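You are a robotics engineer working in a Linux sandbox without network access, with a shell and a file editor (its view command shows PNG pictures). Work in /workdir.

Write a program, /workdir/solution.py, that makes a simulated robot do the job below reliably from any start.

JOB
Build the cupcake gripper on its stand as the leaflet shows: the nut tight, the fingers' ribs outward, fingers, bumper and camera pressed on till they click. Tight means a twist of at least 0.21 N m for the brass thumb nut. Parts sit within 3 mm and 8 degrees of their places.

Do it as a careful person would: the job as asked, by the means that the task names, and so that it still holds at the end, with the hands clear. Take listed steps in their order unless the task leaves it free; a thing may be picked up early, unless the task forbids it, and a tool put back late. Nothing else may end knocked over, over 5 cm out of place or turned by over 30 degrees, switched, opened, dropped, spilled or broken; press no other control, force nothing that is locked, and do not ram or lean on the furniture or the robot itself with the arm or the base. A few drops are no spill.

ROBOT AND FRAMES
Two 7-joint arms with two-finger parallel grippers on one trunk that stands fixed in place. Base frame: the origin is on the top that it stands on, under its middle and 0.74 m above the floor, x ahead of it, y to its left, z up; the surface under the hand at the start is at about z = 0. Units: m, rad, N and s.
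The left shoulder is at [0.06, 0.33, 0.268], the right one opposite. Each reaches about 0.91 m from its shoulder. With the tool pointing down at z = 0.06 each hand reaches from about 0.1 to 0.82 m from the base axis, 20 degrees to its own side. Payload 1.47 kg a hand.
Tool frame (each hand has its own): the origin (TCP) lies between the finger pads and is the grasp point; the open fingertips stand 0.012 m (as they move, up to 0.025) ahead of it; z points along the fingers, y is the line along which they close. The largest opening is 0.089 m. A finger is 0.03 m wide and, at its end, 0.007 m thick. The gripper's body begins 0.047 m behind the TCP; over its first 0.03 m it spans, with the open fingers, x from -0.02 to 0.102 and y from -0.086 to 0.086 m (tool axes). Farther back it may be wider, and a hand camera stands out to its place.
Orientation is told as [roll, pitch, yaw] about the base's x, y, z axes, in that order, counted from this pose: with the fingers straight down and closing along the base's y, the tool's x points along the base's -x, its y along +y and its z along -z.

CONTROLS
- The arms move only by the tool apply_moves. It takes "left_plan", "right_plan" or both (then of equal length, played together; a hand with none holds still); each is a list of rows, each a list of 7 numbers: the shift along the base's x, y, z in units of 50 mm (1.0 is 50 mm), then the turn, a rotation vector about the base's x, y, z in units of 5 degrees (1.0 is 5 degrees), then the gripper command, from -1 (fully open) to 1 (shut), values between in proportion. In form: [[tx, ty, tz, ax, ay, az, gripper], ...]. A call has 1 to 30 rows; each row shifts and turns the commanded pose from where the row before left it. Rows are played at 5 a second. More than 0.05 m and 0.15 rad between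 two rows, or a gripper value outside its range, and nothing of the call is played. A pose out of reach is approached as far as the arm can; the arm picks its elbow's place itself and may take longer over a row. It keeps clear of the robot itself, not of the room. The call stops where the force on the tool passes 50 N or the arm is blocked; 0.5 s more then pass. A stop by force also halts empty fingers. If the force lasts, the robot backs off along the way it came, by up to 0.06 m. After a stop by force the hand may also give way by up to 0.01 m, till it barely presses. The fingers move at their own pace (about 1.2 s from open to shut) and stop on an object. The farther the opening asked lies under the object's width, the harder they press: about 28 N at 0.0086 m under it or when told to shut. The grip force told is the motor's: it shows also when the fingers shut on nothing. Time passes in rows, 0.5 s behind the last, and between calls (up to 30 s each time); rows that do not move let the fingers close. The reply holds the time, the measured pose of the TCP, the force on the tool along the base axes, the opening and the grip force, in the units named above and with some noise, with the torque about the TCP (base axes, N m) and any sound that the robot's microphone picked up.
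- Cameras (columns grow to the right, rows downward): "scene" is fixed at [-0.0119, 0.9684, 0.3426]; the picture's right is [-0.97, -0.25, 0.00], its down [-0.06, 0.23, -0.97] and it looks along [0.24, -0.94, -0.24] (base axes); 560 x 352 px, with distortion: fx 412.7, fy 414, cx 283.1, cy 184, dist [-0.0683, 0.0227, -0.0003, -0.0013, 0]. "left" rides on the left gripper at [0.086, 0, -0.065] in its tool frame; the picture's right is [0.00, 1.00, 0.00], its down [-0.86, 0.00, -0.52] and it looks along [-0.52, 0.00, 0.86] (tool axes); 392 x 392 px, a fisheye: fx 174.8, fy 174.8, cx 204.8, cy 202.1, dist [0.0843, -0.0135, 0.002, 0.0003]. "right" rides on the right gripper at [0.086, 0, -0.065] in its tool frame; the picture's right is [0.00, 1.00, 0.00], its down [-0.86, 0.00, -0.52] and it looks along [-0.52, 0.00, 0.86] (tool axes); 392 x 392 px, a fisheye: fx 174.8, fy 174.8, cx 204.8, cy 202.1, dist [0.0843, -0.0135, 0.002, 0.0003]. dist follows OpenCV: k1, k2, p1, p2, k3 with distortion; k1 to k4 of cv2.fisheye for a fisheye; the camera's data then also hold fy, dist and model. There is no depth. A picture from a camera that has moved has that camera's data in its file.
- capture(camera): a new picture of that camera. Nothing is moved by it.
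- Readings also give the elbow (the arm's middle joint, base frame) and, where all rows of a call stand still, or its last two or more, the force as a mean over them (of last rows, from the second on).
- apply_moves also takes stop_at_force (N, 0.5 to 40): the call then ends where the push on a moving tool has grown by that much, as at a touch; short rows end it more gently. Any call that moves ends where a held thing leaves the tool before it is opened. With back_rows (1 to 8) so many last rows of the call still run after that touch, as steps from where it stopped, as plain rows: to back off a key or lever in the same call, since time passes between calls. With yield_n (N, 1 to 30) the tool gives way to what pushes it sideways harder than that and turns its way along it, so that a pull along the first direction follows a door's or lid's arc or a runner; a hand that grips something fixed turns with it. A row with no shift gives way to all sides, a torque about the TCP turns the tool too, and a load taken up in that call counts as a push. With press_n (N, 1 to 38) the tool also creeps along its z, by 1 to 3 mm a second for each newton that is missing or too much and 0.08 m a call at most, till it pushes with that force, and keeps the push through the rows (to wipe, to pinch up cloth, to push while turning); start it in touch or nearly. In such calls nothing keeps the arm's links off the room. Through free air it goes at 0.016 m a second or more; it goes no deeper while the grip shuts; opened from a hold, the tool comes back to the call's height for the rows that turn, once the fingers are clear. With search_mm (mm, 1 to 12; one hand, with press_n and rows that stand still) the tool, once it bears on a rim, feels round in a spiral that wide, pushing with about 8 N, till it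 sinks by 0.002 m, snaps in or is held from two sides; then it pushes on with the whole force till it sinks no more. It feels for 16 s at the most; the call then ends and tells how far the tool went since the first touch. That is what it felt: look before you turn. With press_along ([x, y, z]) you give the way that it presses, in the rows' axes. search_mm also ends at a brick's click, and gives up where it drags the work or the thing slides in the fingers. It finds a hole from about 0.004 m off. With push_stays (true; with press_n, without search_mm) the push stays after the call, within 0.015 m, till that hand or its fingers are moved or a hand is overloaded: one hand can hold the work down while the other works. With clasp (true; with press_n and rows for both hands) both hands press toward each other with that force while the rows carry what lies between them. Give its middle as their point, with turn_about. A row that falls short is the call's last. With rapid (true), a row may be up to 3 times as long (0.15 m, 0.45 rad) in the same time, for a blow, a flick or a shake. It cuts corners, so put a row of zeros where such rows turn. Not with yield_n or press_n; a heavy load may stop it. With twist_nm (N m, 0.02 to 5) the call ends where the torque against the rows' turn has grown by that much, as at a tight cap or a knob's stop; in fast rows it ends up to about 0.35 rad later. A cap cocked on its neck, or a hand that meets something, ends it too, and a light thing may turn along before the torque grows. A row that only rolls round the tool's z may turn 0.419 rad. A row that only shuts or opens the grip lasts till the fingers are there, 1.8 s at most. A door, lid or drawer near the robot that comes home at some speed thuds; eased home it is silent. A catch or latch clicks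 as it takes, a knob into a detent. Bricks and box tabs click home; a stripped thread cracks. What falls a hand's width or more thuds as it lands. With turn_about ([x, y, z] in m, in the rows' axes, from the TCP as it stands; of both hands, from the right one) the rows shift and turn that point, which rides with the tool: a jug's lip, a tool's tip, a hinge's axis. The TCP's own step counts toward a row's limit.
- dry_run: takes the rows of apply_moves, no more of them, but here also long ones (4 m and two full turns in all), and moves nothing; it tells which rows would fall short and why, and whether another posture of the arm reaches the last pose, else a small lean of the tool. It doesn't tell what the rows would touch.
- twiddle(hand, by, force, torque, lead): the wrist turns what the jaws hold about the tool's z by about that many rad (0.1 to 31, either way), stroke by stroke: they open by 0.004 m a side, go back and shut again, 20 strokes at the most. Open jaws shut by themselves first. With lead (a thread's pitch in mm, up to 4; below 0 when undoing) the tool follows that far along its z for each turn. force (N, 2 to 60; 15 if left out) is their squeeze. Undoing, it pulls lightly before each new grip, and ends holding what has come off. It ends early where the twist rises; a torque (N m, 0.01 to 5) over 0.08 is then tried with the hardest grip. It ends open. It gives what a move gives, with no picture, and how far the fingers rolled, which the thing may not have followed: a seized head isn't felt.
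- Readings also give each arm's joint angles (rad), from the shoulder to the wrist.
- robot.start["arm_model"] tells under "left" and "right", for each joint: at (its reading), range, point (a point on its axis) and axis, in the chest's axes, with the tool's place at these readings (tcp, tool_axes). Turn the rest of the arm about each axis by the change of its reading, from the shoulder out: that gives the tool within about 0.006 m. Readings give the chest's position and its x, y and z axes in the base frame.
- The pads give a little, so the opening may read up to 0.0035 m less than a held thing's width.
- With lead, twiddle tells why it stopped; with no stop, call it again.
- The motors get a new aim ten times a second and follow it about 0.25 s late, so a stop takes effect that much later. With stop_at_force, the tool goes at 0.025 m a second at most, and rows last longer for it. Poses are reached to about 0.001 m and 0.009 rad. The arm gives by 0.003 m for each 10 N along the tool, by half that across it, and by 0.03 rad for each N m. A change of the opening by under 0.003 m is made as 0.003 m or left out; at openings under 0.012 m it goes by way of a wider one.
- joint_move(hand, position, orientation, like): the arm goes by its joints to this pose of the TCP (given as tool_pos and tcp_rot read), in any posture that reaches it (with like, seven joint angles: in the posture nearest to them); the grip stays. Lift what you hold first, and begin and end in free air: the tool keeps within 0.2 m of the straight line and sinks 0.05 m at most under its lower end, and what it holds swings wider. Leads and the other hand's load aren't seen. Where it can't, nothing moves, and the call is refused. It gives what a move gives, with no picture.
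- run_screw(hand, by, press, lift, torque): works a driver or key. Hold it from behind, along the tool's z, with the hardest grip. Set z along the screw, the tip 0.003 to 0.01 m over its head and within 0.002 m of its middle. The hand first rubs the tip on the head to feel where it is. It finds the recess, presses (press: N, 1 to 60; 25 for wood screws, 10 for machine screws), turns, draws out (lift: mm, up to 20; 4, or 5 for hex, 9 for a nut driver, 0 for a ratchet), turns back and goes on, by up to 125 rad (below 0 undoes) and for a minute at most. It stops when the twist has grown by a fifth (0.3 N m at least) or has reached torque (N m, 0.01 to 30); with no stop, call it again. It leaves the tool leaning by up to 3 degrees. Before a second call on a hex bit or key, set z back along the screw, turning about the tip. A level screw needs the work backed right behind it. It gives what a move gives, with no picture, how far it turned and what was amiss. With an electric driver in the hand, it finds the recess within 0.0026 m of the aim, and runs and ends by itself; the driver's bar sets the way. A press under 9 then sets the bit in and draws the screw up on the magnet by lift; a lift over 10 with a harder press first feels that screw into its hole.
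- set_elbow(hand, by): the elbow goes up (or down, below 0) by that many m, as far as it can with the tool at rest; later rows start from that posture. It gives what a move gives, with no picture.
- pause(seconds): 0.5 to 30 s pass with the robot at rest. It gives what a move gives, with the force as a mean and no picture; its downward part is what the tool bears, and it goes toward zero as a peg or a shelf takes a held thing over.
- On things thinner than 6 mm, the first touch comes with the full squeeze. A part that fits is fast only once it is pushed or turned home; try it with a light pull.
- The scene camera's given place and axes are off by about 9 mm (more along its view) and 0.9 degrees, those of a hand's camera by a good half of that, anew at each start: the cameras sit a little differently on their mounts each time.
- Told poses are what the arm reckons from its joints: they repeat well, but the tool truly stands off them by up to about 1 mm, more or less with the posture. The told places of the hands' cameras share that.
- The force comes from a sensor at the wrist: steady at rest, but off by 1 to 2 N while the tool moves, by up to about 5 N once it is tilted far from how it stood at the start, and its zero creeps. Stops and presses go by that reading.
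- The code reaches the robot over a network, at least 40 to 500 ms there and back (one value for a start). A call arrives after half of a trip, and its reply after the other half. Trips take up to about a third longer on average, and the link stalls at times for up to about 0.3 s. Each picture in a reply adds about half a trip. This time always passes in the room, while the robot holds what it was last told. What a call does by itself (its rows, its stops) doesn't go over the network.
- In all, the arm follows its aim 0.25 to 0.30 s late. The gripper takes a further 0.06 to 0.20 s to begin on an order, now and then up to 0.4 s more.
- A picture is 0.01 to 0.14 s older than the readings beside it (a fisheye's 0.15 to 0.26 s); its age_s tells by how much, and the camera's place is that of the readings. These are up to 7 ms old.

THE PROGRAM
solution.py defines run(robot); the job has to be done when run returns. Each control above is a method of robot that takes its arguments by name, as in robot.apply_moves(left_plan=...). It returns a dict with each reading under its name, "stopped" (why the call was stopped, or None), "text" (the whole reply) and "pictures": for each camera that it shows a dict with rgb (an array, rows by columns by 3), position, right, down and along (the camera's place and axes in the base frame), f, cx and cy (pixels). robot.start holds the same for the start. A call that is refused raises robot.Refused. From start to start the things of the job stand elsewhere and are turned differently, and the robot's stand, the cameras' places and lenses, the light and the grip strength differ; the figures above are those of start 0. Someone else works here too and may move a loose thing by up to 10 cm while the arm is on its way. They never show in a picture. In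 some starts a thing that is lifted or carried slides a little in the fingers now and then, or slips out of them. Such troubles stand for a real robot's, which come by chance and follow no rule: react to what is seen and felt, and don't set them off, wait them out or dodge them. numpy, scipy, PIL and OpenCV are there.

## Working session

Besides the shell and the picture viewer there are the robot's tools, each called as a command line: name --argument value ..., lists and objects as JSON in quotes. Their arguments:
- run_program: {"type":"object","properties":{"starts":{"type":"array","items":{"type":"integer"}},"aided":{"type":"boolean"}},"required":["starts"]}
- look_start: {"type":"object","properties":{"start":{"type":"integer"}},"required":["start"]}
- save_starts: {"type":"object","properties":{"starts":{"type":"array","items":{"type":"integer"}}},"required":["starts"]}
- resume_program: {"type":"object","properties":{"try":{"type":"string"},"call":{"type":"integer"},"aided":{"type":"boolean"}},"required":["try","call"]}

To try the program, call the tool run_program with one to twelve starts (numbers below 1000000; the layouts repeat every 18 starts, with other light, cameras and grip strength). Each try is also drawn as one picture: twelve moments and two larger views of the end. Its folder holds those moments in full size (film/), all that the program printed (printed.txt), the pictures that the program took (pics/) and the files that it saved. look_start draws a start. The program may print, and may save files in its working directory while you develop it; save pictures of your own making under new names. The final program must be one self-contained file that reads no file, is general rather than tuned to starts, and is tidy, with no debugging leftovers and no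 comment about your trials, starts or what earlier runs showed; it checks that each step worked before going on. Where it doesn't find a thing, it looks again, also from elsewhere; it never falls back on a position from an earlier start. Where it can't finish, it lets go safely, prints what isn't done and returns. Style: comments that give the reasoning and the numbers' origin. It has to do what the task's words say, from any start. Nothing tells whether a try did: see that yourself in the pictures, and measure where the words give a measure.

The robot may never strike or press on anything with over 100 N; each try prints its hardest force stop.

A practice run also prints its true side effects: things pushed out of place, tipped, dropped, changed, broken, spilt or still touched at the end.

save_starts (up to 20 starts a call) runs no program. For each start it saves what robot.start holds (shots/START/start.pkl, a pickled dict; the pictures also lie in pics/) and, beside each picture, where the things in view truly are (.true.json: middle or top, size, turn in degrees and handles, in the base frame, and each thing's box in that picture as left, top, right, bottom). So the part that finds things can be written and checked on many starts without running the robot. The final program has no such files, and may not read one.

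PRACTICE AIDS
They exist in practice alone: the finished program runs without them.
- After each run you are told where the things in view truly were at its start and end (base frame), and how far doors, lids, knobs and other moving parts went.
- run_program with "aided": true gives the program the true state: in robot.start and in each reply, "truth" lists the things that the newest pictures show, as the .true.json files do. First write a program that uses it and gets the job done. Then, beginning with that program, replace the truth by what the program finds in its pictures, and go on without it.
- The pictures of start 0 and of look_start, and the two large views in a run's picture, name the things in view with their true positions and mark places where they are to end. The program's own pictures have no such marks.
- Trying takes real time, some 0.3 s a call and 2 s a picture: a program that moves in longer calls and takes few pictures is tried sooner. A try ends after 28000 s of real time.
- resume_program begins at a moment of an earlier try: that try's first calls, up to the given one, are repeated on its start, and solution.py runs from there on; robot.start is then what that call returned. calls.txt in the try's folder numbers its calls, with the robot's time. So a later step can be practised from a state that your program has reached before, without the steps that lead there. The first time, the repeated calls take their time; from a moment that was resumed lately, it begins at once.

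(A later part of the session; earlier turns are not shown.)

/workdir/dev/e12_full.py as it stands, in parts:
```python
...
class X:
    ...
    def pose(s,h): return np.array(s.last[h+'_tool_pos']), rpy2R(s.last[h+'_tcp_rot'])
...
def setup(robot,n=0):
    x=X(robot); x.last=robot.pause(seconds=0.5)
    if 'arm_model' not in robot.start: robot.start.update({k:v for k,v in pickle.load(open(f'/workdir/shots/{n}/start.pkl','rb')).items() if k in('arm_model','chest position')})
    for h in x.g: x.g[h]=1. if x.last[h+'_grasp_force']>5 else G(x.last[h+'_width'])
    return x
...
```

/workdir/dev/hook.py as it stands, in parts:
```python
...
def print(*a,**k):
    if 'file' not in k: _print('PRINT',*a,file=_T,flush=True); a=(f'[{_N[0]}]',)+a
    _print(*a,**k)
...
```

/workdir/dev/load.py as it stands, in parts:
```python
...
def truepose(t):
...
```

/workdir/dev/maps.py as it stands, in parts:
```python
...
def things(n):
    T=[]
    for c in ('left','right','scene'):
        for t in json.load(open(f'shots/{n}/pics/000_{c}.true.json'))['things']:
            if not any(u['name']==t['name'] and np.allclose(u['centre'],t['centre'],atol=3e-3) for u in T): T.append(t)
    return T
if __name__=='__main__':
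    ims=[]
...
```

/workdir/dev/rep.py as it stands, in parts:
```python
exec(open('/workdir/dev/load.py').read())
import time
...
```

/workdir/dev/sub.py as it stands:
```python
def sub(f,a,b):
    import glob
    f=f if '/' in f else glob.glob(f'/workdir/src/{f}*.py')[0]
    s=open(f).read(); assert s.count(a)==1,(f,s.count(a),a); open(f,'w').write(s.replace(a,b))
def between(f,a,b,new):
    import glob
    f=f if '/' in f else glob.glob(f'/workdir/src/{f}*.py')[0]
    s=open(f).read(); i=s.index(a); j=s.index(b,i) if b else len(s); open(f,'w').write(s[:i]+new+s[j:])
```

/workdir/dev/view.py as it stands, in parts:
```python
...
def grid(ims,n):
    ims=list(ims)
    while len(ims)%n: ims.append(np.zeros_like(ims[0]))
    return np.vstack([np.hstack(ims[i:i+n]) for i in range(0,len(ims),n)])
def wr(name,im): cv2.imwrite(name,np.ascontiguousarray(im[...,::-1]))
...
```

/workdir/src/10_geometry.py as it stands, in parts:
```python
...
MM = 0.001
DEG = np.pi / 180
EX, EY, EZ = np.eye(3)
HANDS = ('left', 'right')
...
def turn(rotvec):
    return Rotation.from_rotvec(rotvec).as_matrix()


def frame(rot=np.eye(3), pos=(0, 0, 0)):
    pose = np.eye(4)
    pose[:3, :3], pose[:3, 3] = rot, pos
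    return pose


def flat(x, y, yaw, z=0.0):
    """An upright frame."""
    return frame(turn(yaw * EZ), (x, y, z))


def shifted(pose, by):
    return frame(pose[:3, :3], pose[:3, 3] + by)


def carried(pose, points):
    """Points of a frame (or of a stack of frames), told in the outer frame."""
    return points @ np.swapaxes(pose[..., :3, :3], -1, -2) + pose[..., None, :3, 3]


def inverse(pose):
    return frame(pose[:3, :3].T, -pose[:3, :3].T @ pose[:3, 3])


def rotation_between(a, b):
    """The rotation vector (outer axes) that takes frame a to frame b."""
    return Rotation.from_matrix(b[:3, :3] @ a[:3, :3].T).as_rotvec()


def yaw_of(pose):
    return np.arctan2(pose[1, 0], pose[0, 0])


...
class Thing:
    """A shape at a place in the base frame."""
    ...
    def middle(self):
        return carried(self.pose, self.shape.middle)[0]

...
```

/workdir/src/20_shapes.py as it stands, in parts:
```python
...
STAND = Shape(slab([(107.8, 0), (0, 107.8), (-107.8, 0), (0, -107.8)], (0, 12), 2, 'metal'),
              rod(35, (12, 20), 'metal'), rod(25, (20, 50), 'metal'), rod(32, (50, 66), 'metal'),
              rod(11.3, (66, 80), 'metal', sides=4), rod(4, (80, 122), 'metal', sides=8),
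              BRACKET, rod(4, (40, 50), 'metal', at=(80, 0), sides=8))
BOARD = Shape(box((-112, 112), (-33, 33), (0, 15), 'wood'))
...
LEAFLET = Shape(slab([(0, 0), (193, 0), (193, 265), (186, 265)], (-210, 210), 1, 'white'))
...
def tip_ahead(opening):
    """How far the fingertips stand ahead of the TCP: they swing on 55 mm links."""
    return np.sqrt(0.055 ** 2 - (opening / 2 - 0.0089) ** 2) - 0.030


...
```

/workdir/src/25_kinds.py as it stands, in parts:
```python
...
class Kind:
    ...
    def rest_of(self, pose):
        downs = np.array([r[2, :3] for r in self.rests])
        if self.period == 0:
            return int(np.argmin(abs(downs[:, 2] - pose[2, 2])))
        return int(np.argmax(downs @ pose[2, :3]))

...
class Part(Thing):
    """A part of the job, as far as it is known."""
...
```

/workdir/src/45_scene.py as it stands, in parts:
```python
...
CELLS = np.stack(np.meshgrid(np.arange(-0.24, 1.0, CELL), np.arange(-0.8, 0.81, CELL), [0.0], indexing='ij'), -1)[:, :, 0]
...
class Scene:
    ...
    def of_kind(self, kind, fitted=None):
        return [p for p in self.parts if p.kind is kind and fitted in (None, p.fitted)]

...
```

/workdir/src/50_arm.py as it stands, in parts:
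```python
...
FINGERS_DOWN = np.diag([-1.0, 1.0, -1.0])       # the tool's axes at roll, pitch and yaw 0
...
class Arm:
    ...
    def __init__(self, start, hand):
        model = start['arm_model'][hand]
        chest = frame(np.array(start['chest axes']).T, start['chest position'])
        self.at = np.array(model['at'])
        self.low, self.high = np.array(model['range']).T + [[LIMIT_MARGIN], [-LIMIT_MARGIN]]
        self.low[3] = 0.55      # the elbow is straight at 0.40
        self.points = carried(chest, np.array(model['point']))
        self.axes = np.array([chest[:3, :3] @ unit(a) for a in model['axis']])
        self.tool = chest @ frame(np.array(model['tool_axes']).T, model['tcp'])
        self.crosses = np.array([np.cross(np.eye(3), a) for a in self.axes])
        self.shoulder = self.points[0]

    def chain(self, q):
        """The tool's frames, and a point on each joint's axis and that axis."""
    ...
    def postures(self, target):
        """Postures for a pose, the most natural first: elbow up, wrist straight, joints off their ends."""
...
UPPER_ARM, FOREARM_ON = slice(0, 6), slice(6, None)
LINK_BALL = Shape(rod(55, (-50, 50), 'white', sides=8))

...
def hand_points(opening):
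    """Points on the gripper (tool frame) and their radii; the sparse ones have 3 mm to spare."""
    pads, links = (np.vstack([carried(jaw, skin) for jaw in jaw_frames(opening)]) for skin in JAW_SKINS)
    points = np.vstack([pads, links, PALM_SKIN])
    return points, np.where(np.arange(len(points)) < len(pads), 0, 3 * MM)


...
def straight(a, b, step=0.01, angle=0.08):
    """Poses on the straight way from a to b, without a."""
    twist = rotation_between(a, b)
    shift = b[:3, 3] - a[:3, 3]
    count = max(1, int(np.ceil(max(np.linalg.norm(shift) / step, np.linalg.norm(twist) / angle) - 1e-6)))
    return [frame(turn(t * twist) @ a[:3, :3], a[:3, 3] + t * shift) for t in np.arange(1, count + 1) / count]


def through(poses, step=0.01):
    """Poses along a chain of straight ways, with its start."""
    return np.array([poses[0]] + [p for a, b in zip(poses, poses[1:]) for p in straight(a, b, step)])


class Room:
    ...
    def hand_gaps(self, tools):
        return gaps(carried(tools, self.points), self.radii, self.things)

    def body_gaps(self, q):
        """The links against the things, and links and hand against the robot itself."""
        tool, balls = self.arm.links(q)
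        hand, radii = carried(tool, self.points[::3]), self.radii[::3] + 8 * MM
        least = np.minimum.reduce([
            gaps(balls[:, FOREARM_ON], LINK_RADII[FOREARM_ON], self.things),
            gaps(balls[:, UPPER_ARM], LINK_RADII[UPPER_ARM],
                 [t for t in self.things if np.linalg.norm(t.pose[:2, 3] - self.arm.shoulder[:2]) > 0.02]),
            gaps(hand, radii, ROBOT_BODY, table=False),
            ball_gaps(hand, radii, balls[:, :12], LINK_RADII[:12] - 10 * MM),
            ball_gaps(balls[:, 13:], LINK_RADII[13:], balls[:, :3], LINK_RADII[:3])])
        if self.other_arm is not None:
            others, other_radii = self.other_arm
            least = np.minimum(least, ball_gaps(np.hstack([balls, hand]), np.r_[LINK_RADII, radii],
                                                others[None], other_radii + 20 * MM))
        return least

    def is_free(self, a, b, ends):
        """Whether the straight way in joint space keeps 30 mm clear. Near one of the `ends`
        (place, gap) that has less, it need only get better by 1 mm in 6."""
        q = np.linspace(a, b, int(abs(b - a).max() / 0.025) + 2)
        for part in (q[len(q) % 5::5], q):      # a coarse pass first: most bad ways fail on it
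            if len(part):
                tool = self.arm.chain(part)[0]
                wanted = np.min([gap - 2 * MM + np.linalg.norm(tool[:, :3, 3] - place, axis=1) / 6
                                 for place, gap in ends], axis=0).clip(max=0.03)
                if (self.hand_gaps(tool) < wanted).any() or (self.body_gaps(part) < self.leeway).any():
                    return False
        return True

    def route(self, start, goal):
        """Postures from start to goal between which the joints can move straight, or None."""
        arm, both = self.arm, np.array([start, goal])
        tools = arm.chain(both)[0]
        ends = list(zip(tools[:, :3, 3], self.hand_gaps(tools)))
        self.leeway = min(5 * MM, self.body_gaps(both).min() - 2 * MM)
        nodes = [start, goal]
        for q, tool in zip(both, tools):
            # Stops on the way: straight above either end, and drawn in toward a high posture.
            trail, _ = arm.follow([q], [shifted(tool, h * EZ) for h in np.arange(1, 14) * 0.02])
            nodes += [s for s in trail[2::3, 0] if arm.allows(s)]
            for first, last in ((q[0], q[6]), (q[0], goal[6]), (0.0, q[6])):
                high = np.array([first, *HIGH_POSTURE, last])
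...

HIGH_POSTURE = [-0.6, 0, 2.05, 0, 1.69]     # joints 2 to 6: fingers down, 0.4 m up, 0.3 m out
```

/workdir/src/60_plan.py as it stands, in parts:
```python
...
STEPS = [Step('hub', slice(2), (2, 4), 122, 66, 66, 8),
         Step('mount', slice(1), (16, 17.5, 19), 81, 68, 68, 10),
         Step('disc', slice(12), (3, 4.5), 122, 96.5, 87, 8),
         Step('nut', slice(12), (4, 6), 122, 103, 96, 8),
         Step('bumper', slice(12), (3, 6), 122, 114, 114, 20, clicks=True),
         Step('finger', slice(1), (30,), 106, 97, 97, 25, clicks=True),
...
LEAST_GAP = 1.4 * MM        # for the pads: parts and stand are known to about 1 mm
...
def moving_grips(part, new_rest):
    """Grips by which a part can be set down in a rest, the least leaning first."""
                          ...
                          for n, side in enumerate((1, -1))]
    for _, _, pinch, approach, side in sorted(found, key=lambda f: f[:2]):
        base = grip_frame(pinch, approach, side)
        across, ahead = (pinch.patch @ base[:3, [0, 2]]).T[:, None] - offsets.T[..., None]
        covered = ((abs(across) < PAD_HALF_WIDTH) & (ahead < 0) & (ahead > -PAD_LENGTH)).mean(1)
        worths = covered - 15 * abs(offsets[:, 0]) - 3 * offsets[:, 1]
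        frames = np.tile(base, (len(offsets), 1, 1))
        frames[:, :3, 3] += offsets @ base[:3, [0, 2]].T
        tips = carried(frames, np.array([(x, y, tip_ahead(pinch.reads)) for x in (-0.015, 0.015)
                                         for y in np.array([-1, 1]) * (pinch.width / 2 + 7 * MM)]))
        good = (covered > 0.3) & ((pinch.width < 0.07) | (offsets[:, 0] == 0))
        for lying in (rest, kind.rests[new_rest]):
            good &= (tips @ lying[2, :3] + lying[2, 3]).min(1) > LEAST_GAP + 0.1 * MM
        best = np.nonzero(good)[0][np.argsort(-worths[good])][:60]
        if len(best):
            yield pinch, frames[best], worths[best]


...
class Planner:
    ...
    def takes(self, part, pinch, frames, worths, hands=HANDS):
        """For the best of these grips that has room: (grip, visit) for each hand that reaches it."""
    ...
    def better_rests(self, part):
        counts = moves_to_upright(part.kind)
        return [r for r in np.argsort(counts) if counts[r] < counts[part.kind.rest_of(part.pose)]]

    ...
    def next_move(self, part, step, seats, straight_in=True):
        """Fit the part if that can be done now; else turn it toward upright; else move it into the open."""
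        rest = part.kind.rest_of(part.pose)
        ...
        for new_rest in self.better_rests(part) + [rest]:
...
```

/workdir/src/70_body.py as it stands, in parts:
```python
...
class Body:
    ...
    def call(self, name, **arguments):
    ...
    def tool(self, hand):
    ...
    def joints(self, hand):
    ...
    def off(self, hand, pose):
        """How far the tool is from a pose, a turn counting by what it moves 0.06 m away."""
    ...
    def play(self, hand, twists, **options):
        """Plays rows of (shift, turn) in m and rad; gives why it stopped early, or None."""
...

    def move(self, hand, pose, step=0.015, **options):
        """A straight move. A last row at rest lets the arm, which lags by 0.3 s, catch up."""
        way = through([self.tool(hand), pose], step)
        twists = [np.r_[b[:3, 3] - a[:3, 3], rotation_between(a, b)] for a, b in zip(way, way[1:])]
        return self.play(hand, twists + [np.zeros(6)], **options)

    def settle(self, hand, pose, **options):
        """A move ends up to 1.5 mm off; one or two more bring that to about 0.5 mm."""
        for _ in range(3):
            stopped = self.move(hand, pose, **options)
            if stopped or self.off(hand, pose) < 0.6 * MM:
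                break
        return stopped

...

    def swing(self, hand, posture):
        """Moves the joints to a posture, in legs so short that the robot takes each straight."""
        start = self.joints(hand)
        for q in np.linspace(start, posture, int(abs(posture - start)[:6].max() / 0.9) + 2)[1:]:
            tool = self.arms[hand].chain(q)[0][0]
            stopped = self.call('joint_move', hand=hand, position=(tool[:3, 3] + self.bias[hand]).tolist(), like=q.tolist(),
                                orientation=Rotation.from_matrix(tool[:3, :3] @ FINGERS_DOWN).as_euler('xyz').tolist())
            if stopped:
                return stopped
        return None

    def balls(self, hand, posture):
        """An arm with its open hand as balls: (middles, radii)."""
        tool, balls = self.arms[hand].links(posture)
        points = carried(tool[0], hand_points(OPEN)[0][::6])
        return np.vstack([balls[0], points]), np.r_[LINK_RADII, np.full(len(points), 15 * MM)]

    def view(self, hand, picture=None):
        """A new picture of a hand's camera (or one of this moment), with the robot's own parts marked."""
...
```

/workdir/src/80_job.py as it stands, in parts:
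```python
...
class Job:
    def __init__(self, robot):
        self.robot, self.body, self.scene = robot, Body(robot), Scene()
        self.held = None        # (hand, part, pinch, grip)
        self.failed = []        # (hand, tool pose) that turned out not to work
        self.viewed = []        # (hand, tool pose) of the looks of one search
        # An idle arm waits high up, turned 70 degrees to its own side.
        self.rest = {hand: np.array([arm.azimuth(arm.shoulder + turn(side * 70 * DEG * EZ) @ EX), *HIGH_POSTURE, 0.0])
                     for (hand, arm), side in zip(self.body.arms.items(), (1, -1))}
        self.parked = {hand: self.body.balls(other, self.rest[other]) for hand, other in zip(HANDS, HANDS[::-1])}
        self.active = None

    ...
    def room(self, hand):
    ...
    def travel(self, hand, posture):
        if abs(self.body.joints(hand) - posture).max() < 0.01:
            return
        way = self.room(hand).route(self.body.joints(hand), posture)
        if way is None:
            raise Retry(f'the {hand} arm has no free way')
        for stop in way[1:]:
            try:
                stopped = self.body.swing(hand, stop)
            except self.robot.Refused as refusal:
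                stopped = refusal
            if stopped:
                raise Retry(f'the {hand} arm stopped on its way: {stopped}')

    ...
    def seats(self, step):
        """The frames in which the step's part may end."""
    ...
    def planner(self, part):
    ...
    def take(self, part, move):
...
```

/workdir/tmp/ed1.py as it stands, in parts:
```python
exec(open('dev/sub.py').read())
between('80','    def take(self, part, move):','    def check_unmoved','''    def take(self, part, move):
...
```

```bash
cd /workdir && export OMP_NUM_THREADS=1 && python3 - <<'EOF'
exec(open('dev/sub.py').read())
# ---- arm
sub('50',"""        self.low[3] = 0.55      # the elbow is straight at 0.40
""","""        self.low[3] = 0.55      # the elbow is straight at 0.40
        self.low[5] = 0.2       # the wrist at 0; bent the other way, the camera comes near the forearm
""")
sub('50',"others[None], other_radii + 20 * MM))","others[None], other_radii + ARMS_APART))")
sub('50',"LINK_BALL = Shape","ARMS_APART = 35 * MM     # the robot refuses ways that bring its arms much nearer than this\nLINK_BALL = Shape")
between('50','    def is_free','    def route','''    def is_free(self, a, b, ends):
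        """Whether the straight way in joint space keeps 30 mm clear. Over one of the `ends`
        (tool, gap) that has less, it need only get better by 1 mm for each 5 mm that the hand
        goes aside; a turn counts by what it moves 0.1 m away."""
        q = np.linspace(a, b, int(abs(b - a).max() / 0.025) + 2)
        for part in (q[len(q) % 5::5], q):      # a coarse pass first: most bad ways fail on it
            if len(part):
                tools, wanted = self.arm.chain(part)[0], 0.03
                for end, gap in ends:
                    aside = np.linalg.norm(tools[:, :2, 3] - end[:2, 3], axis=1) \\
                        + 0.1 * Rotation.from_matrix(tools[:, :3, :3] @ end[:3, :3].T).magnitude()
                    wanted = np.minimum(wanted, gap - 2 * MM + aside / 5)
                if (self.hand_gaps(tools) < wanted).any() or (self.body_gaps(part) < self.leeway).any():
                    return False
        return True

''')
sub('50',"ends = list(zip(tools[:, :3, 3], self.hand_gaps(tools)))","ends = list(zip(tools, self.hand_gaps(tools)))")
sub('50',"""HIGH_POSTURE = [-0.6, 0, 2.05, 0, 1.69]     # joints 2 to 6: fingers down, 0.4 m up, 0.3 m out
""","""# Joints 2 to 6 with the fingers down, 0.4 m up: drawn in to 0.3 m from the shoulder, and
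# 0.42 m out, where the elbow doesn't stand back toward the other arm.
HIGH_POSTURE = [-0.6, 0, 2.05, 0, 1.69]
IDLE_POSTURE = [-0.1, 0, 1.6, 0, 1.7]
""")
sub('80',"*HIGH_POSTURE, 0.0])","*IDLE_POSTURE, 0.0])")
# ---- plan
sub('60',"""        tips = carried(frames, np.array([(x, y, tip_ahead(pinch.reads)) for x in (-0.015, 0.015)
                                         for y in np.array([-1, 1]) * (pinch.width / 2 + 7 * MM)]))
        good = (covered > 0.3) & ((pinch.width < 0.07) | (offsets[:, 0] == 0))
        for lying in (rest, kind.rests[new_rest]):
            good &= (tips @ lying[2, :3] + lying[2, 3]).min(1) > LEAST_GAP + 0.1 * MM
""","""        good = (covered > 0.3) & ((pinch.width < 0.07) | (offsets[:, 0] == 0))
        points, radii = hand_points(pinch.reads)
        for lying in (rest, kind.rests[new_rest]):      # the hand has to stay above the table in both
            lowest = (points @ (lying[2, :3] @ base[:3, :3]) - radii).min()
            good &= frames[:, :, 3] @ lying[2] + lowest > LEAST_GAP + 0.3 * MM
""")
# ---- body
between('70','    def move(','    def settle','''    def move(self, hand, *poses, step=0.015, **options):
        """Straight moves from pose to pose. A last row at rest lets the arm, which lags by 0.3 s, catch up."""
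        way = through([self.tool(hand), *poses], step)
        twists = [np.r_[b[:3, 3] - a[:3, 3], rotation_between(a, b)] for a, b in zip(way, way[1:])]
        return self.play(hand, twists + [np.zeros(6)], **options)

''')
between('70','    def swing','    def balls','''    def swing(self, hand, posture):
        """Moves the joints to a posture, in legs so short that the robot takes each straight.
        Gives why it stopped early, or None."""
        start = self.joints(hand)
        for q in np.linspace(start, posture, int(abs(posture - start)[:6].max() / 0.9) + 2)[1:]:
            tools = self.arms[hand].chain(np.linspace(self.joints(hand), q, 9)[1:])[0]
            angles = Rotation.from_matrix(tools[-1, :3, :3] @ FINGERS_DOWN).as_euler('xyz')
            try:
                stopped = self.call('joint_move', hand=hand, position=(tools[-1, :3, 3] + self.bias[hand]).tolist(),
                                    orientation=angles.tolist(), like=q.tolist())
            except self.robot.Refused:
                # Moves by the joints are refused with wide margins: lead the tool along the same way.
                stopped = self.move(hand, *tools, stop_at_force=15) or (self.off(hand, tools[-1]) > 0.01 and 'it fell short')
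            if stopped:
                return stopped
        return None

''')
sub('80',"""            try:
                stopped = self.body.swing(hand, stop)
            except self.robot.Refused as refusal:
                stopped = refusal
            if stopped:""","""            stopped = self.body.swing(hand, stop)
            if stopped:""")
EOF
cat > dev/plantest.py <<'EOF'
exec(open('dev/load.py').read())
import time
from maps import things
STANDS={6:(0.29,-0.08,0),7:(0.56,-0.037,-90),8:(0.34,0.07,0),9:(0.29,-0.02,45),10:(0.56,-0.037,-90),11:(0.262,0.007,45)}
def world(n):
    T=things(n); b=[t for t in T if 'board' in t['name']]; lf=[t for t in T if 'leaf' in t['name']][0]
    if b: a=(b[0]['yaw']+90)*DEG; S=np.array(b[0]['centre'])-turn(a*EZ)@[-0.09,0.235,0]
    else: a=STANDS[n][2]*DEG; S=np.array([*STANDS[n][:2],0])
    stand=Thing(STAND,flat(S[0],S[1],a-135*DEG)); board=Thing(BOARD,flat(S[0],S[1],a)@flat(-0.09,0.235,np.pi/2))
    leaf=Thing(LEAFLET,flat(*lf['centre'][:2],(lf['yaw']+90)*DEG)@frame(pos=(-0.0965,0,0)))
    return stand,board,leaf,[Part(*truepose(t),0) for t in T if 'leaf' not in t['name'] and 'board' not in t['name']]
class Fake:
    def __init__(s,st): s.start=st
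def setup(n):
    j=Job(Fake(pickle.load(open(f'shots/{n}/start.pkl','rb')))); s=j.scene
    s.stand,s.board,s.leaflet,s.parts=world(n)
    L=carried(inverse(s.stand.pose@flat(0,0,135*DEG)),CELLS.reshape(-1,3)).reshape(CELLS.shape)
    s.bare=(L[...,0]<0.4)&(abs(L[...,1])<0.55)&(L[...,0]>-0.5)
    return j
def desc(m,k,t):
    lean=np.arccos(-m.take.tool[2,2].clip(-1,1))/DEG
    return f"{m.take.hand[0]}{'' if m.final else 'p%d'%k.pinches.index(m.pinch)}{'/%d'%lean if lean>3 else ''}{'(c%.1f)'%m.take.cost if m.take.cost>1.5 else ''}{'(C%.1f)'%m.leave.cost if m.leave.cost>1.5 else ''}{'(t%.0f)'%t if t>6 else ''}{'' if m.final else ','}"
def simulate(n,stop_on_fail=False):
    j=setup(n); s=j.scene; line=f'{n}:'; t0=time.process_time()
    for step in STEPS:
        k=step.kind; passed=[]
        while True:
            C=[p for p in s.of_kind(k,False) if p not in passed]
            if not C: break
            P=min(C,key=lambda p:np.linalg.norm(p.middle-s.stand.pose[:3,3])); line+=' '+k.name[:3]+'['
            for it in range(4):
                t=time.process_time(); m=j.planner(P).next_move(P,step,j.seats(step))
                if m is None:
                    line+=f'FAIL@{P.middle.round(3)}(t{time.process_time()-t:.0f})'; passed.append(P)
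                    if stop_on_fail: return j,P,step
                    break
                line+=desc(m,k,time.process_time()-t); P.pose=m.goal
                if m.final: P.pose=shifted(m.goal,(step.seat-step.depth)*EZ); P.fitted=True; passed=[]; break
            else: line+='LOOP'; passed.append(P)
            line+=']'
    print(line,round(time.process_time()-t0),flush=True)
if __name__=='__main__':
  for n in map(int,sys.argv[1:]): simulate(n)
EOF
(timeout 570 python3 dev/plantest.py 0 2 4 6 8 10 12 14 16 > tmp/p0.txt 2>&1 &  timeout 570 python3 dev/plantest.py 1 3 5 7 9 11 13 15 17 > tmp/p1.txt 2>&1; wait); cat tmp/p0.txt tmp/p1.txt
```

```text
0: hub[r] mou[rp0/9,r] mou[r] mou[l] mou[lp0/20(c2.9),r] dis[lp10(c2.0),r] nut[r] bum[l] fin[lp1,rp1/25(C1.7),l] fin[rp1,lp1/25(C1.8),r] fin[rp1/24(C1.7),l] fin[rp1/24(C1.7),l] cam[lp0/45,l/15] 22
2: hub[r] mou[lp2,l] mou[r] mou[r] mou[r] dis[l] nut[r] bum[l] fin[rp1,lp2/35,r] fin[rp1/24(C1.8),l] fin[lp1/24(C3.1),l] fin[lp1/24(c1.6)(C3.1),l] cam[rp0/45,l/15] 17
4: hub[r] mou[lp0/20,r] mou[lp2,l] mou[l] mou[r] dis[l] nut[l] bum[r] fin[rp1/24(C2.5),l] fin[lp1/24(c2.2)(C2.2),l] fin[rp1/24(c3.2)(C2.2),l] fin[rp1(c2.9),lp1/25(C2.0),r] cam[lp0/45(c1.8),l/15] 23
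6: hub[r] mou[lp2,r] mou[lp0/20(c1.7),r] mou[rp0/9,l] mou[l] dis[l] nut[l] bum[l] fin[FAIL@[0.294 0.01  0.012](t1)] fin[lp1,rp1/25(C2.1),r] fin[FAIL@[0.294 0.01  0.012](t1)] fin[lp1/24(C1.7),r] fin[FAIL@[0.294 0.01  0.012](t2)] fin[lp1/24(c1.7)(C2.2),l] fin[FAIL@[0.294 0.01  0.012](t2)] cam[rp0/45(C1.8),l/15] 28
8: hub[r] mou[rp0,r] mou[l] mou[r] mou[lp0/20(c3.0),r] dis[l] nut[r] bum[l] fin[lp1/24(C1.9),r] fin[rp1/24(C2.1),l] fin[rp1/24(C2.1),l] fin[rp1/24(c1.9)(C1.7),l] cam[lp11/28,l/15] 18
10: hub[r] mou[lp0/9,l] mou[l] mou[lp0/20(c2.1),r] mou[rp2/45(c2.5),l] dis[lp0/9,l] nut[r] bum[l] fin[rp1/24(C2.2),r] fin[rp1/24(C1.7),l] fin[lp1/24,l] fin[lp1/24,l] cam[lp0/45,r/15] 25
12: hub[r] mou[l] mou[l(c1.5)] mou[l] mou[l] dis[rp5,r] nut[r] bum[r] fin[lp1,rp1/25(C3.4),l] fin[lp1/24(C2.2),r] fin[rp2/55,l] fin[lp1,lp1/25(C2.3),r] cam[lp0/45(c2.0),r/15] 30
14: hub[r] mou[l] mou[l] mou[FAIL@[0.094 0.015 0.019](t3)] mou[r] mou[FAIL@[0.094 0.015 0.019](t3)] dis[l] nut[r] bum[r] fin[rp1/24(C1.6),r] fin[rp1/24(C1.6),r] fin[lp1/24(C2.5),r] fin[lp1,rp1/25(c2.0)(C1.9),r] cam[rp1/28,l/15] 24
16: hub[l] mou[lp0/9(c2.1),l] mou[r(c1.7)] mou[r] mou[r] dis[rp0/9(c2.1),l] nut[r] bum[lp0/35(t7),l] fin[rp1/10,lp2/35,l] fin[rp1/24(C1.7),r] fin[rp1/24(C2.5),l] fin[rp1/24(C1.8),r] cam[rp0/45(c2.6),l/15(c1.6)] 29
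1: hub[r] mou[l] mou[r] mou[r] mou[rp0/9,r] dis[l] nut[l] bum[r] fin[rp1,lp1/25(C5.2),l] fin[rp1/24(C2.2),l] fin[rp1/24(C1.9),l] fin[rp1(c2.9),lp1/25(C2.2),l] cam[rp1/28,l/15] 19
3: hub[r] mou[r] mou[r] mou[r] mou[l] dis[l] nut[l] bum[lp9(c2.3),r] fin[rp1,lp2/35(c1.8)(C1.6),r] fin[lp1,rp1/25(C2.1),l] fin[lp1/24(C1.8),l] fin[lp1/24(C2.1),l] cam[lp0/24,l/15] 24
5: hub[r] mou[l] mou[rp2/9,r] mou[l] mou[l(c3.2)] dis[l] nut[lp0/9,l] bum[l] fin[lp1/24(C1.9),l] fin[lp1/24(C2.0)(t6),r] fin[lp1/24(C3.1),l] fin[rp1/24(c3.1)(C1.8),l] cam[rp11/28(c2.4),l/15] 33
7: hub[r] mou[r] mou[l] mou[l] mou[rp2/45(c1.9),l] dis[r] nut[r] bum[r] fin[lp2/55(c1.8),r] fin[lp1,rp1/25(C1.6),l] fin[rp1/24(C1.6),l] fin[lp1/24(C2.0),l] cam[rp12/9,lp0/45,r/15] 23
9: hub[r] mou[r] mou[l] mou[r] mou[l(c1.8)] dis[l] nut[r] bum[r] fin[lp1,rp2/45(c1.6),l] fin[rp1/24(C2.4),l] fin[rp1/24(C2.4),l] fin[rp1/24(C2.4),l] cam[rp0/45(c1.9),l/15] 17
11: hub[r] mou[lp2,l] mou[l] mou[l] mou[FAIL@[-0.092  0.079  0.019](t44)] dis[l] nut[r] bum[l] fin[lp1,rp1/25(C2.0),l] fin[lp1/24(C2.2),l] fin[lp1/24(C2.2),l] fin[rp1/24(C2.0),l] cam[rp0/45(c2.1),l/15] 61
13: hub[r] mou[rp2,r] mou[r] mou[r] mou[l] dis[r] nut[l] bum[l] fin[lp1,rp1/25(C2.1),r] fin[lp1/24(C3.8),r] fin[rp1/24(C1.8),l] fin[lp2/34(c2.3),l] cam[rp0/34(c1.5),l/15] 18
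15: hub[r] mou[lp0/20,r(c1.7)] mou[lp0/20(c3.0)(t6),r(c1.6)] mou[rp0/9(c2.4),r(c1.6)] mou[r] dis[r] nut[l] bum[r] fin[rp1/24(C2.2),l] fin[rp1/10(C1.6),lp2/45(C2.1),l] fin[rp1/24(c1.6)(C2.2),l] fin[rp1/24(c1.8)(C2.2),l] cam[rp0/34(c1.5)(C1.7),l/15] 24
17: hub[r] mou[r(c2.4)] mou[r] mou[l] mou[lp0/34(c3.1),r] dis[r] nut[r] bum[l] fin[lp1/24(C2.0),r] fin[lp1/24(C2.6),r] fin[lp1,lp1/25(C2.0),r] fin[lp1/24(C2.1),r] cam[lp0(c2.8)(t71),lp0/35,l/15] 89
```

```bash
cd /workdir && export OMP_NUM_THREADS=1 && python3 - <<'EOF'
exec(open('/workdir/dev/load.py').read())
ims=[]
for n in (6,11,14):
    s=pickle.load(open(f'shots/{n}/start.pkl','rb'))
    for c in ('left','right','scene'):
        im=np.array(s['pictures'][c]['rgb']); 
        if c=='scene': im=im[:,104:456]
        ims.append(cv2.resize(im,(520,520),interpolation=cv2.INTER_CUBIC))
wr('tmp/a.png',grid(ims,3))
EOF
```

```text
(no output)
```

View /workdir/tmp/a.png

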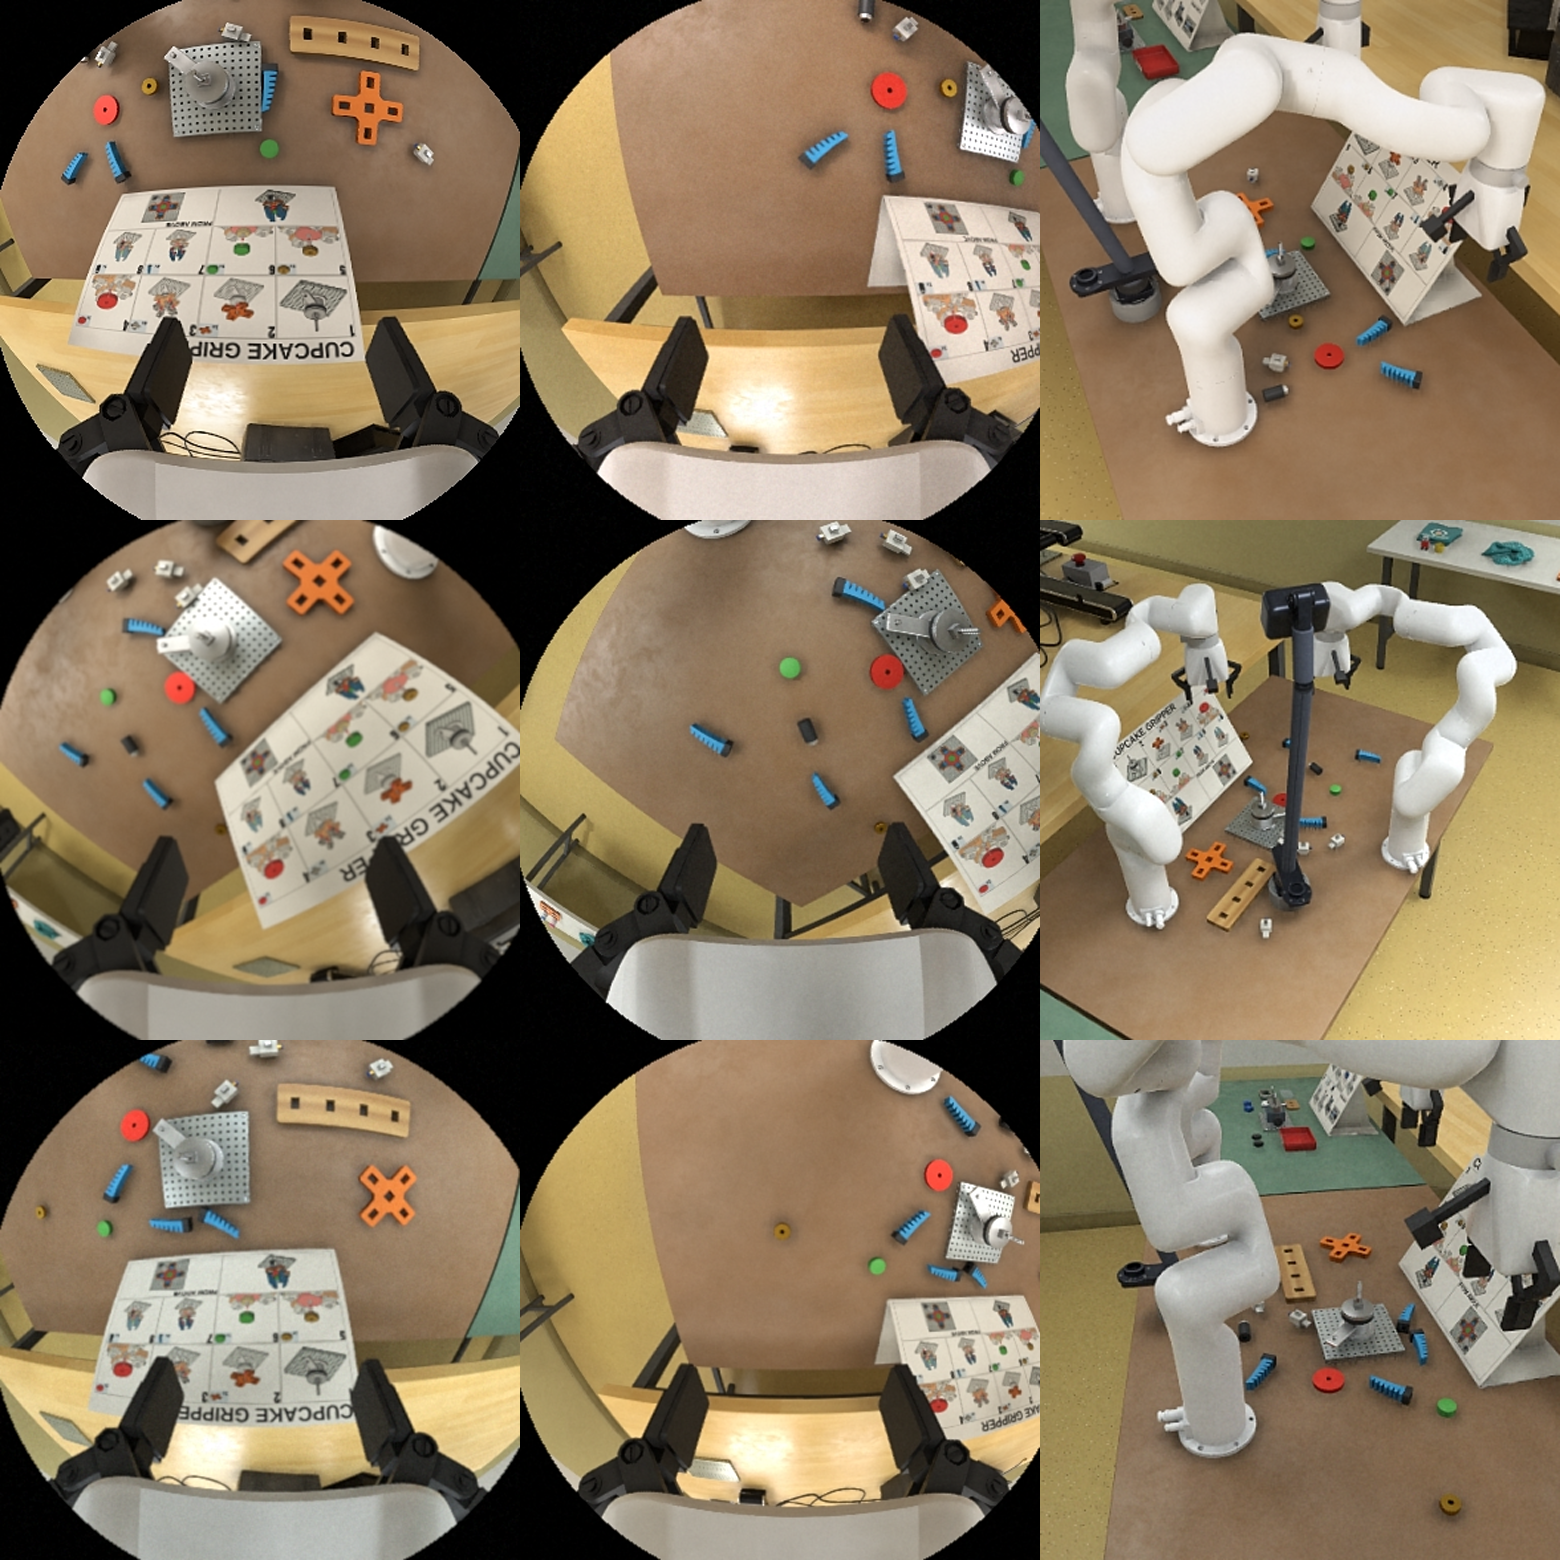

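```bash
cd /workdir && export OMP_NUM_THREADS=1 && cat > tmp/dbg.py <<'EOF'
import sys; A=sys.argv[1:]; sys.argv=['x']
exec(open('/workdir/dev/plantest.py').read().replace("if __name__=='__main__':","if 0:"))
n=int(A[0]); j,P,step=simulate(n,True); pl=j.planner(P); print(P.middle,yaw_of(P.pose)/DEG,len(pl.spots))
print(j.body.arms['left'].low.round(2),j.body.arms['left'].high.round(2))
for rest in pl.better_rests(P)+[P.kind.rest_of(P.pose)]:
  for pinch,frames,worths in moving_grips(P,rest):
    tools=P.pose@frames; shut=pl.room('left',pinch.reads).hand_gaps(tools); op=pl.room('left',pinch.width+0.007,[P]).hand_gaps(tools)
    T=pl.takes(P,pinch,frames,worths); s=f"rest{rest} p{P.kind.pinches.index(pinch)} z{tools[0,:3,2].round(2)} x{tools[0,:3,0].round(1)} shut{shut.max()*1000:.1f} open{np.minimum(shut,op).max()*1000:.1f} takes{[(v.hand,round(v.cost,1)) for _,v in T]}"
    if not T and np.minimum(shut,op).max()>LEAST_GAP:
        t=tools[np.minimum(shut,op).argmax()]
        for h in HANDS:
            q=j.body.arms[h].postures(t); s+=f" {h[0]}{len(q)}"+(f":{pl.room(h,0.04).body_gaps(q).max()*1000:.0f}" if len(q) else '')
    for g,v in T:
        s+=f" route_in={pl.room(v.hand,v.opening).route(j.rest[v.hand],v.first) is not None} out={pl.room(v.hand,pinch.reads,load=carried(inverse(g),P.kind.skin)).route(v.last,j.rest[v.hand]) is not None} q{v.last.round(1)}"
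    print(s)
EOF
(python3 tmp/dbg.py 11 > tmp/p0.txt 2>&1 & python3 tmp/dbg.py 14 > tmp/p1.txt 2>&1; wait); head -48 tmp/p0.txt | cut -c1-190; echo; awk '!/open-/' tmp/p1.txt | cut -c1-190 | head -40
```

```text
[-0.09175743  0.07893952  0.019     ] -13.999999999999998 6
[-2.9  -1.87 -2.9   0.55 -2.9   0.2  -2.9 ] [2.9  1.91 2.9  3.01 2.9  2.96 2.9 ]
rest0 p0 z[ 0.  0. -1.] x[-1.   0.2  0. ] shut-9.8 open-9.8 takes[]
rest0 p0 z[ 0.  0. -1.] x[ 1.  -0.2  0. ] shut-9.8 open-9.8 takes[]
rest0 p0 z[-0.17  0.04 -0.98] x[-1.   0.2  0.2] shut-12.9 open-14.2 takes[]
rest0 p0 z[-0.17  0.04 -0.98] x[ 1.  -0.2 -0.2] shut-12.4 open-14.2 takes[]
rest0 p0 z[ 0.17 -0.04 -0.98] x[-1.   0.2 -0.2] shut-5.9 open-5.9 takes[]
rest0 p0 z[ 0.17 -0.04 -0.98] x[ 1.  -0.2  0.2] shut-5.9 open-5.9 takes[]
rest0 p0 z[-0.33  0.08 -0.94] x[-0.9  0.2  0.3] shut-16.2 open-16.4 takes[]
rest0 p0 z[-0.33  0.08 -0.94] x[ 0.9 -0.2 -0.3] shut-16.2 open-16.4 takes[]
rest0 p0 z[ 0.33 -0.08 -0.94] x[-0.9  0.2 -0.3] shut-2.3 open-2.3 takes[]
rest0 p0 z[ 0.33 -0.08 -0.94] x[ 0.9 -0.2  0.3] shut-2.3 open-2.3 takes[]
rest0 p0 z[-0.56  0.14 -0.82] x[-0.8  0.2  0.6] shut-19.2 open-19.2 takes[]
rest0 p0 z[-0.56  0.14 -0.82] x[ 0.8 -0.2 -0.6] shut-19.3 open-19.3 takes[]
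rest0 p0 z[ 0.56 -0.14 -0.82] x[-0.8  0.2 -0.6] shut10.3 open3.5 takes[('left', np.float64(1.2)), ('right', np.float64(2.6))] route_in=False out=False q[ 2.4 -0.1  0.   2.6 -0.5  1.1 -0.6] r
rest0 p0 z[ 0.56 -0.14 -0.82] x[ 0.8 -0.2  0.6] shut10.3 open3.5 takes[('left', np.float64(2.0)), ('right', np.float64(2.8))] route_in=False out=False q[ 2.4 -0.1  0.   2.6 -0.5  1.1  2.6] r
rest0 p2 z[ 0.  0. -1.] x[0.2 1.  0. ] shut1.0 open1.0 takes[]
rest0 p2 z[ 0.  0. -1.] x[-0.2 -1.   0. ] shut-6.5 open-6.5 takes[]
rest0 p0 z[-0.69  0.17 -0.71] x[-0.7  0.2  0.7] shut-19.8 open-19.8 takes[]
rest0 p0 z[-0.69  0.17 -0.71] x[ 0.7 -0.2 -0.7] shut-20.9 open-20.9 takes[]
rest0 p0 z[ 0.69 -0.17 -0.71] x[-0.7  0.2 -0.7] shut8.8 open3.5 takes[('left', np.float64(1.0)), ('right', np.float64(2.2))] route_in=False out=False q[ 2.5  0.1  0.   2.5 -0.6  1.2 -0.5] ro
rest0 p0 z[ 0.69 -0.17 -0.71] x[ 0.7 -0.2  0.7] shut9.0 open3.5 takes[('left', np.float64(2.0)), ('right', np.float64(2.5))] route_in=False out=False q[ 2.5  0.1  0.   2.5 -0.6  1.2  2.7] ro
rest0 p1 z[ 0.  0. -1.] x[0.2 1.  0. ] shut9.2 open0.9 takes[('left', np.float64(3.3))] route_in=False out=False q[ 2.1 -0.4  0.   2.8 -0.   0.8 -2.9]
rest0 p1 z[ 0.  0. -1.] x[-0.2 -1.   0. ] shut-0.1 open-0.1 takes[]
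rest0 p2 z[ 0.04  0.17 -0.98] x[0.2 1.  0.2] shut-9.3 open-9.3 takes[]
rest0 p2 z[ 0.04  0.17 -0.98] x[-0.2 -1.  -0.2] shut-11.4 open-11.4 takes[]
rest0 p2 z[-0.04 -0.17 -0.98] x[ 0.2  1.  -0.2] shut10.9 open3.5 takes[('left', np.float64(4.2))] route_in=False out=False q[ 2.7 -0.6 -0.6  3.  -0.7  0.6 -2.3]
rest0 p2 z[-0.04 -0.17 -0.98] x[-0.2 -1.   0.2] shut-1.3 open-1.3 takes[]
rest0 p0 z[-0.79  0.2  -0.57] x[-0.6  0.1  0.8] shut-19.9 open-19.9 takes[]
rest0 p0 z[ 0.79 -0.2  -0.57] x[ 0.6 -0.1  0.8] shut9.0 open3.5 takes[('left', np.float64(2.1)), ('right', np.float64(2.2))] route_in=True out=True q[-2.4  0.8 -1.3  2.4  0.1  1.2  2.1] rout
rest0 p1 z[ 0.04  0.17 -0.98] x[0.2 1.  0.2] shut-0.6 open-1.2 takes[]
rest0 p1 z[ 0.04  0.17 -0.98] x[-0.2 -1.  -0.2] shut-5.1 open-5.1 takes[]
rest0 p1 z[-0.04 -0.17 -0.98] x[ 0.2  1.  -0.2] shut23.3 open0.3 takes[('left', np.float64(3.6))] route_in=False out=False q[ 2.7 -0.7 -0.6  2.9 -0.7  0.7 -2.3]
rest0 p1 z[-0.04 -0.17 -0.98] x[-0.2 -1.   0.2] shut16.5 open0.3 takes[('left', np.float64(3.1))] route_in=False out=False q[ 1.3 -0.9  1.   2.9  1.   0.9 -0.3]
rest0 p2 z[ 0.08  0.33 -0.94] x[0.2 0.9 0.3] shut-16.3 open-16.3 takes[]
rest0 p2 z[ 0.08  0.33 -0.94] x[-0.2 -0.9 -0.3] shut-16.3 open-16.3 takes[]
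rest0 p2 z[-0.08 -0.33 -0.94] x[ 0.2  0.9 -0.3] shut11.0 open3.5 takes[('right', np.float64(2.0))] route_in=False out=False q[ 0.7  0.9  1.3  2.  -0.7  1.3  1.1]
rest0 p2 z[-0.08 -0.33 -0.94] x[-0.2 -0.9  0.3] shut11.0 open3.5 takes[('right', np.float64(2.6))] route_in=False out=False q[ 0.7  0.9  1.3  2.  -0.7  1.3 -2.1]
rest0 p0 z[-0.88  0.22 -0.42] x[-0.4  0.1  0.9] shut-20.2 open-20.2 takes[]
rest0 p0 z[ 0.88 -0.22 -0.42] x[ 0.4 -0.1  0.9] shut9.6 open3.5 takes[('left', np.float64(2.1)), ('right', np.float64(2.3))] route_in=True out=True q[-2.4  1.1 -1.2  2.3  0.1  1.3  2.1] rout
rest0 p1 z[ 0.08  0.33 -0.94] x[0.2 0.9 0.3] shut-11.6 open-11.6 takes[]
rest0 p1 z[ 0.08  0.33 -0.94] x[-0.2 -0.9 -0.3] shut-11.7 open-11.7 takes[]
rest0 p1 z[-0.08 -0.33 -0.94] x[ 0.2  0.9 -0.3] shut25.8 open-0.2 takes[('right', np.float64(1.8))] route_in=False out=False q[ 0.7  0.9  1.4  2.  -0.6  1.3  1. ]
rest0 p1 z[-0.08 -0.33 -0.94] x[-0.2 -0.9  0.3] shut25.8 open-0.2 takes[('right', np.float64(1.9))] route_in=False out=False q[ 0.7  0.9  1.4  2.  -0.6  1.3 -2.1]
rest0 p2 z[ 0.14  0.56 -0.82] x[0.2 0.8 0.6] shut-19.0 open-19.0 takes[]
rest0 p2 z[ 0.14  0.56 -0.82] x[-0.2 -0.8 -0.6] shut-17.8 open-17.8 takes[]
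rest0 p2 z[-0.14 -0.56 -0.82] x[ 0.2  0.8 -0.6] shut10.7 open3.5 takes[] l4:22 r9:8
rest0 p2 z[-0.14 -0.56 -0.82] x[-0.2 -0.8  0.6] shut10.7 open3.5 takes[] l2:15 r6:8

[0.09412876 0.01521429 0.019     ] 59.00000000000001 6
[-2.9  -1.87 -2.9   0.55 -2.9   0.2  -2.9 ] [2.9  1.91 2.9  3.01 2.9  2.96 2.9 ]
rest0 p0 z[-0.18 -0.29 -0.94] x[-0.5 -0.8  0.3] shut4.5 open3.5 takes[] l6:-4 r6:-4
rest0 p0 z[-0.18 -0.29 -0.94] x[ 0.5  0.8 -0.3] shut4.5 open3.5 takes[] l6:-4 r7:-4
rest0 p0 z[-0.3  -0.49 -0.82] x[-0.4 -0.7  0.6] shut9.9 open3.5 takes[] l8:2 r7:2
rest0 p0 z[-0.3  -0.49 -0.82] x[ 0.4  0.7 -0.6] shut4.7 open3.5 takes[] l7:1 r9:1
rest0 p0 z[-0.36 -0.61 -0.71] x[-0.4 -0.6  0.7] shut9.0 open3.5 takes[] l7:10 r6:10
rest0 p0 z[-0.36 -0.61 -0.71] x[ 0.4  0.6 -0.7] shut0.6 open0.6 takes[]
rest0 p0 z[-0.42 -0.7  -0.57] x[-0.3 -0.5  0.8] shut9.0 open3.5 takes[] l0 r5:9
rest0 p2 z[-0.29  0.18 -0.94] x[-0.8  0.5  0.3] shut0.9 open0.9 takes[]
rest0 p2 z[-0.29  0.18 -0.94] x[ 0.8 -0.5 -0.3] shut0.9 open0.9 takes[]
rest0 p0 z[-0.47 -0.78 -0.42] x[-0.2 -0.4  0.9] shut7.5 open3.5 takes[] l0 r6:2
rest0 p2 z[-0.49  0.3  -0.82] x[-0.7  0.4  0.6] shut7.5 open3.5 takes[] l4:1 r7:1
rest0 p2 z[-0.49  0.3  -0.82] x[ 0.7 -0.4 -0.6] shut7.5 open3.5 takes[] l6:1 r7:1
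rest0 p2 z[-0.61  0.36 -0.71] x[-0.6  0.4  0.7] shut9.3 open3.5 takes[] l5:6 r8:6
rest0 p2 z[-0.61  0.36 -0.71] x[ 0.6 -0.4 -0.7] shut8.8 open3.5 takes[] l10:4 r8:4
rest0 p2 z[-0.7   0.42 -0.57] x[-0.5  0.3  0.8] shut10.1 open3.5 takes[] l7:-3 r9:-3
rest0 p1 z[-0.7   0.42 -0.57] x[ 0.5 -0.3 -0.8] shut9.1 open3.1 takes[] l9:5 r9:5
rest0 p2 z[-0.78  0.47 -0.42] x[-0.4  0.2  0.9] shut11.4 open3.5 takes[] l7:-25 r6:-25
```

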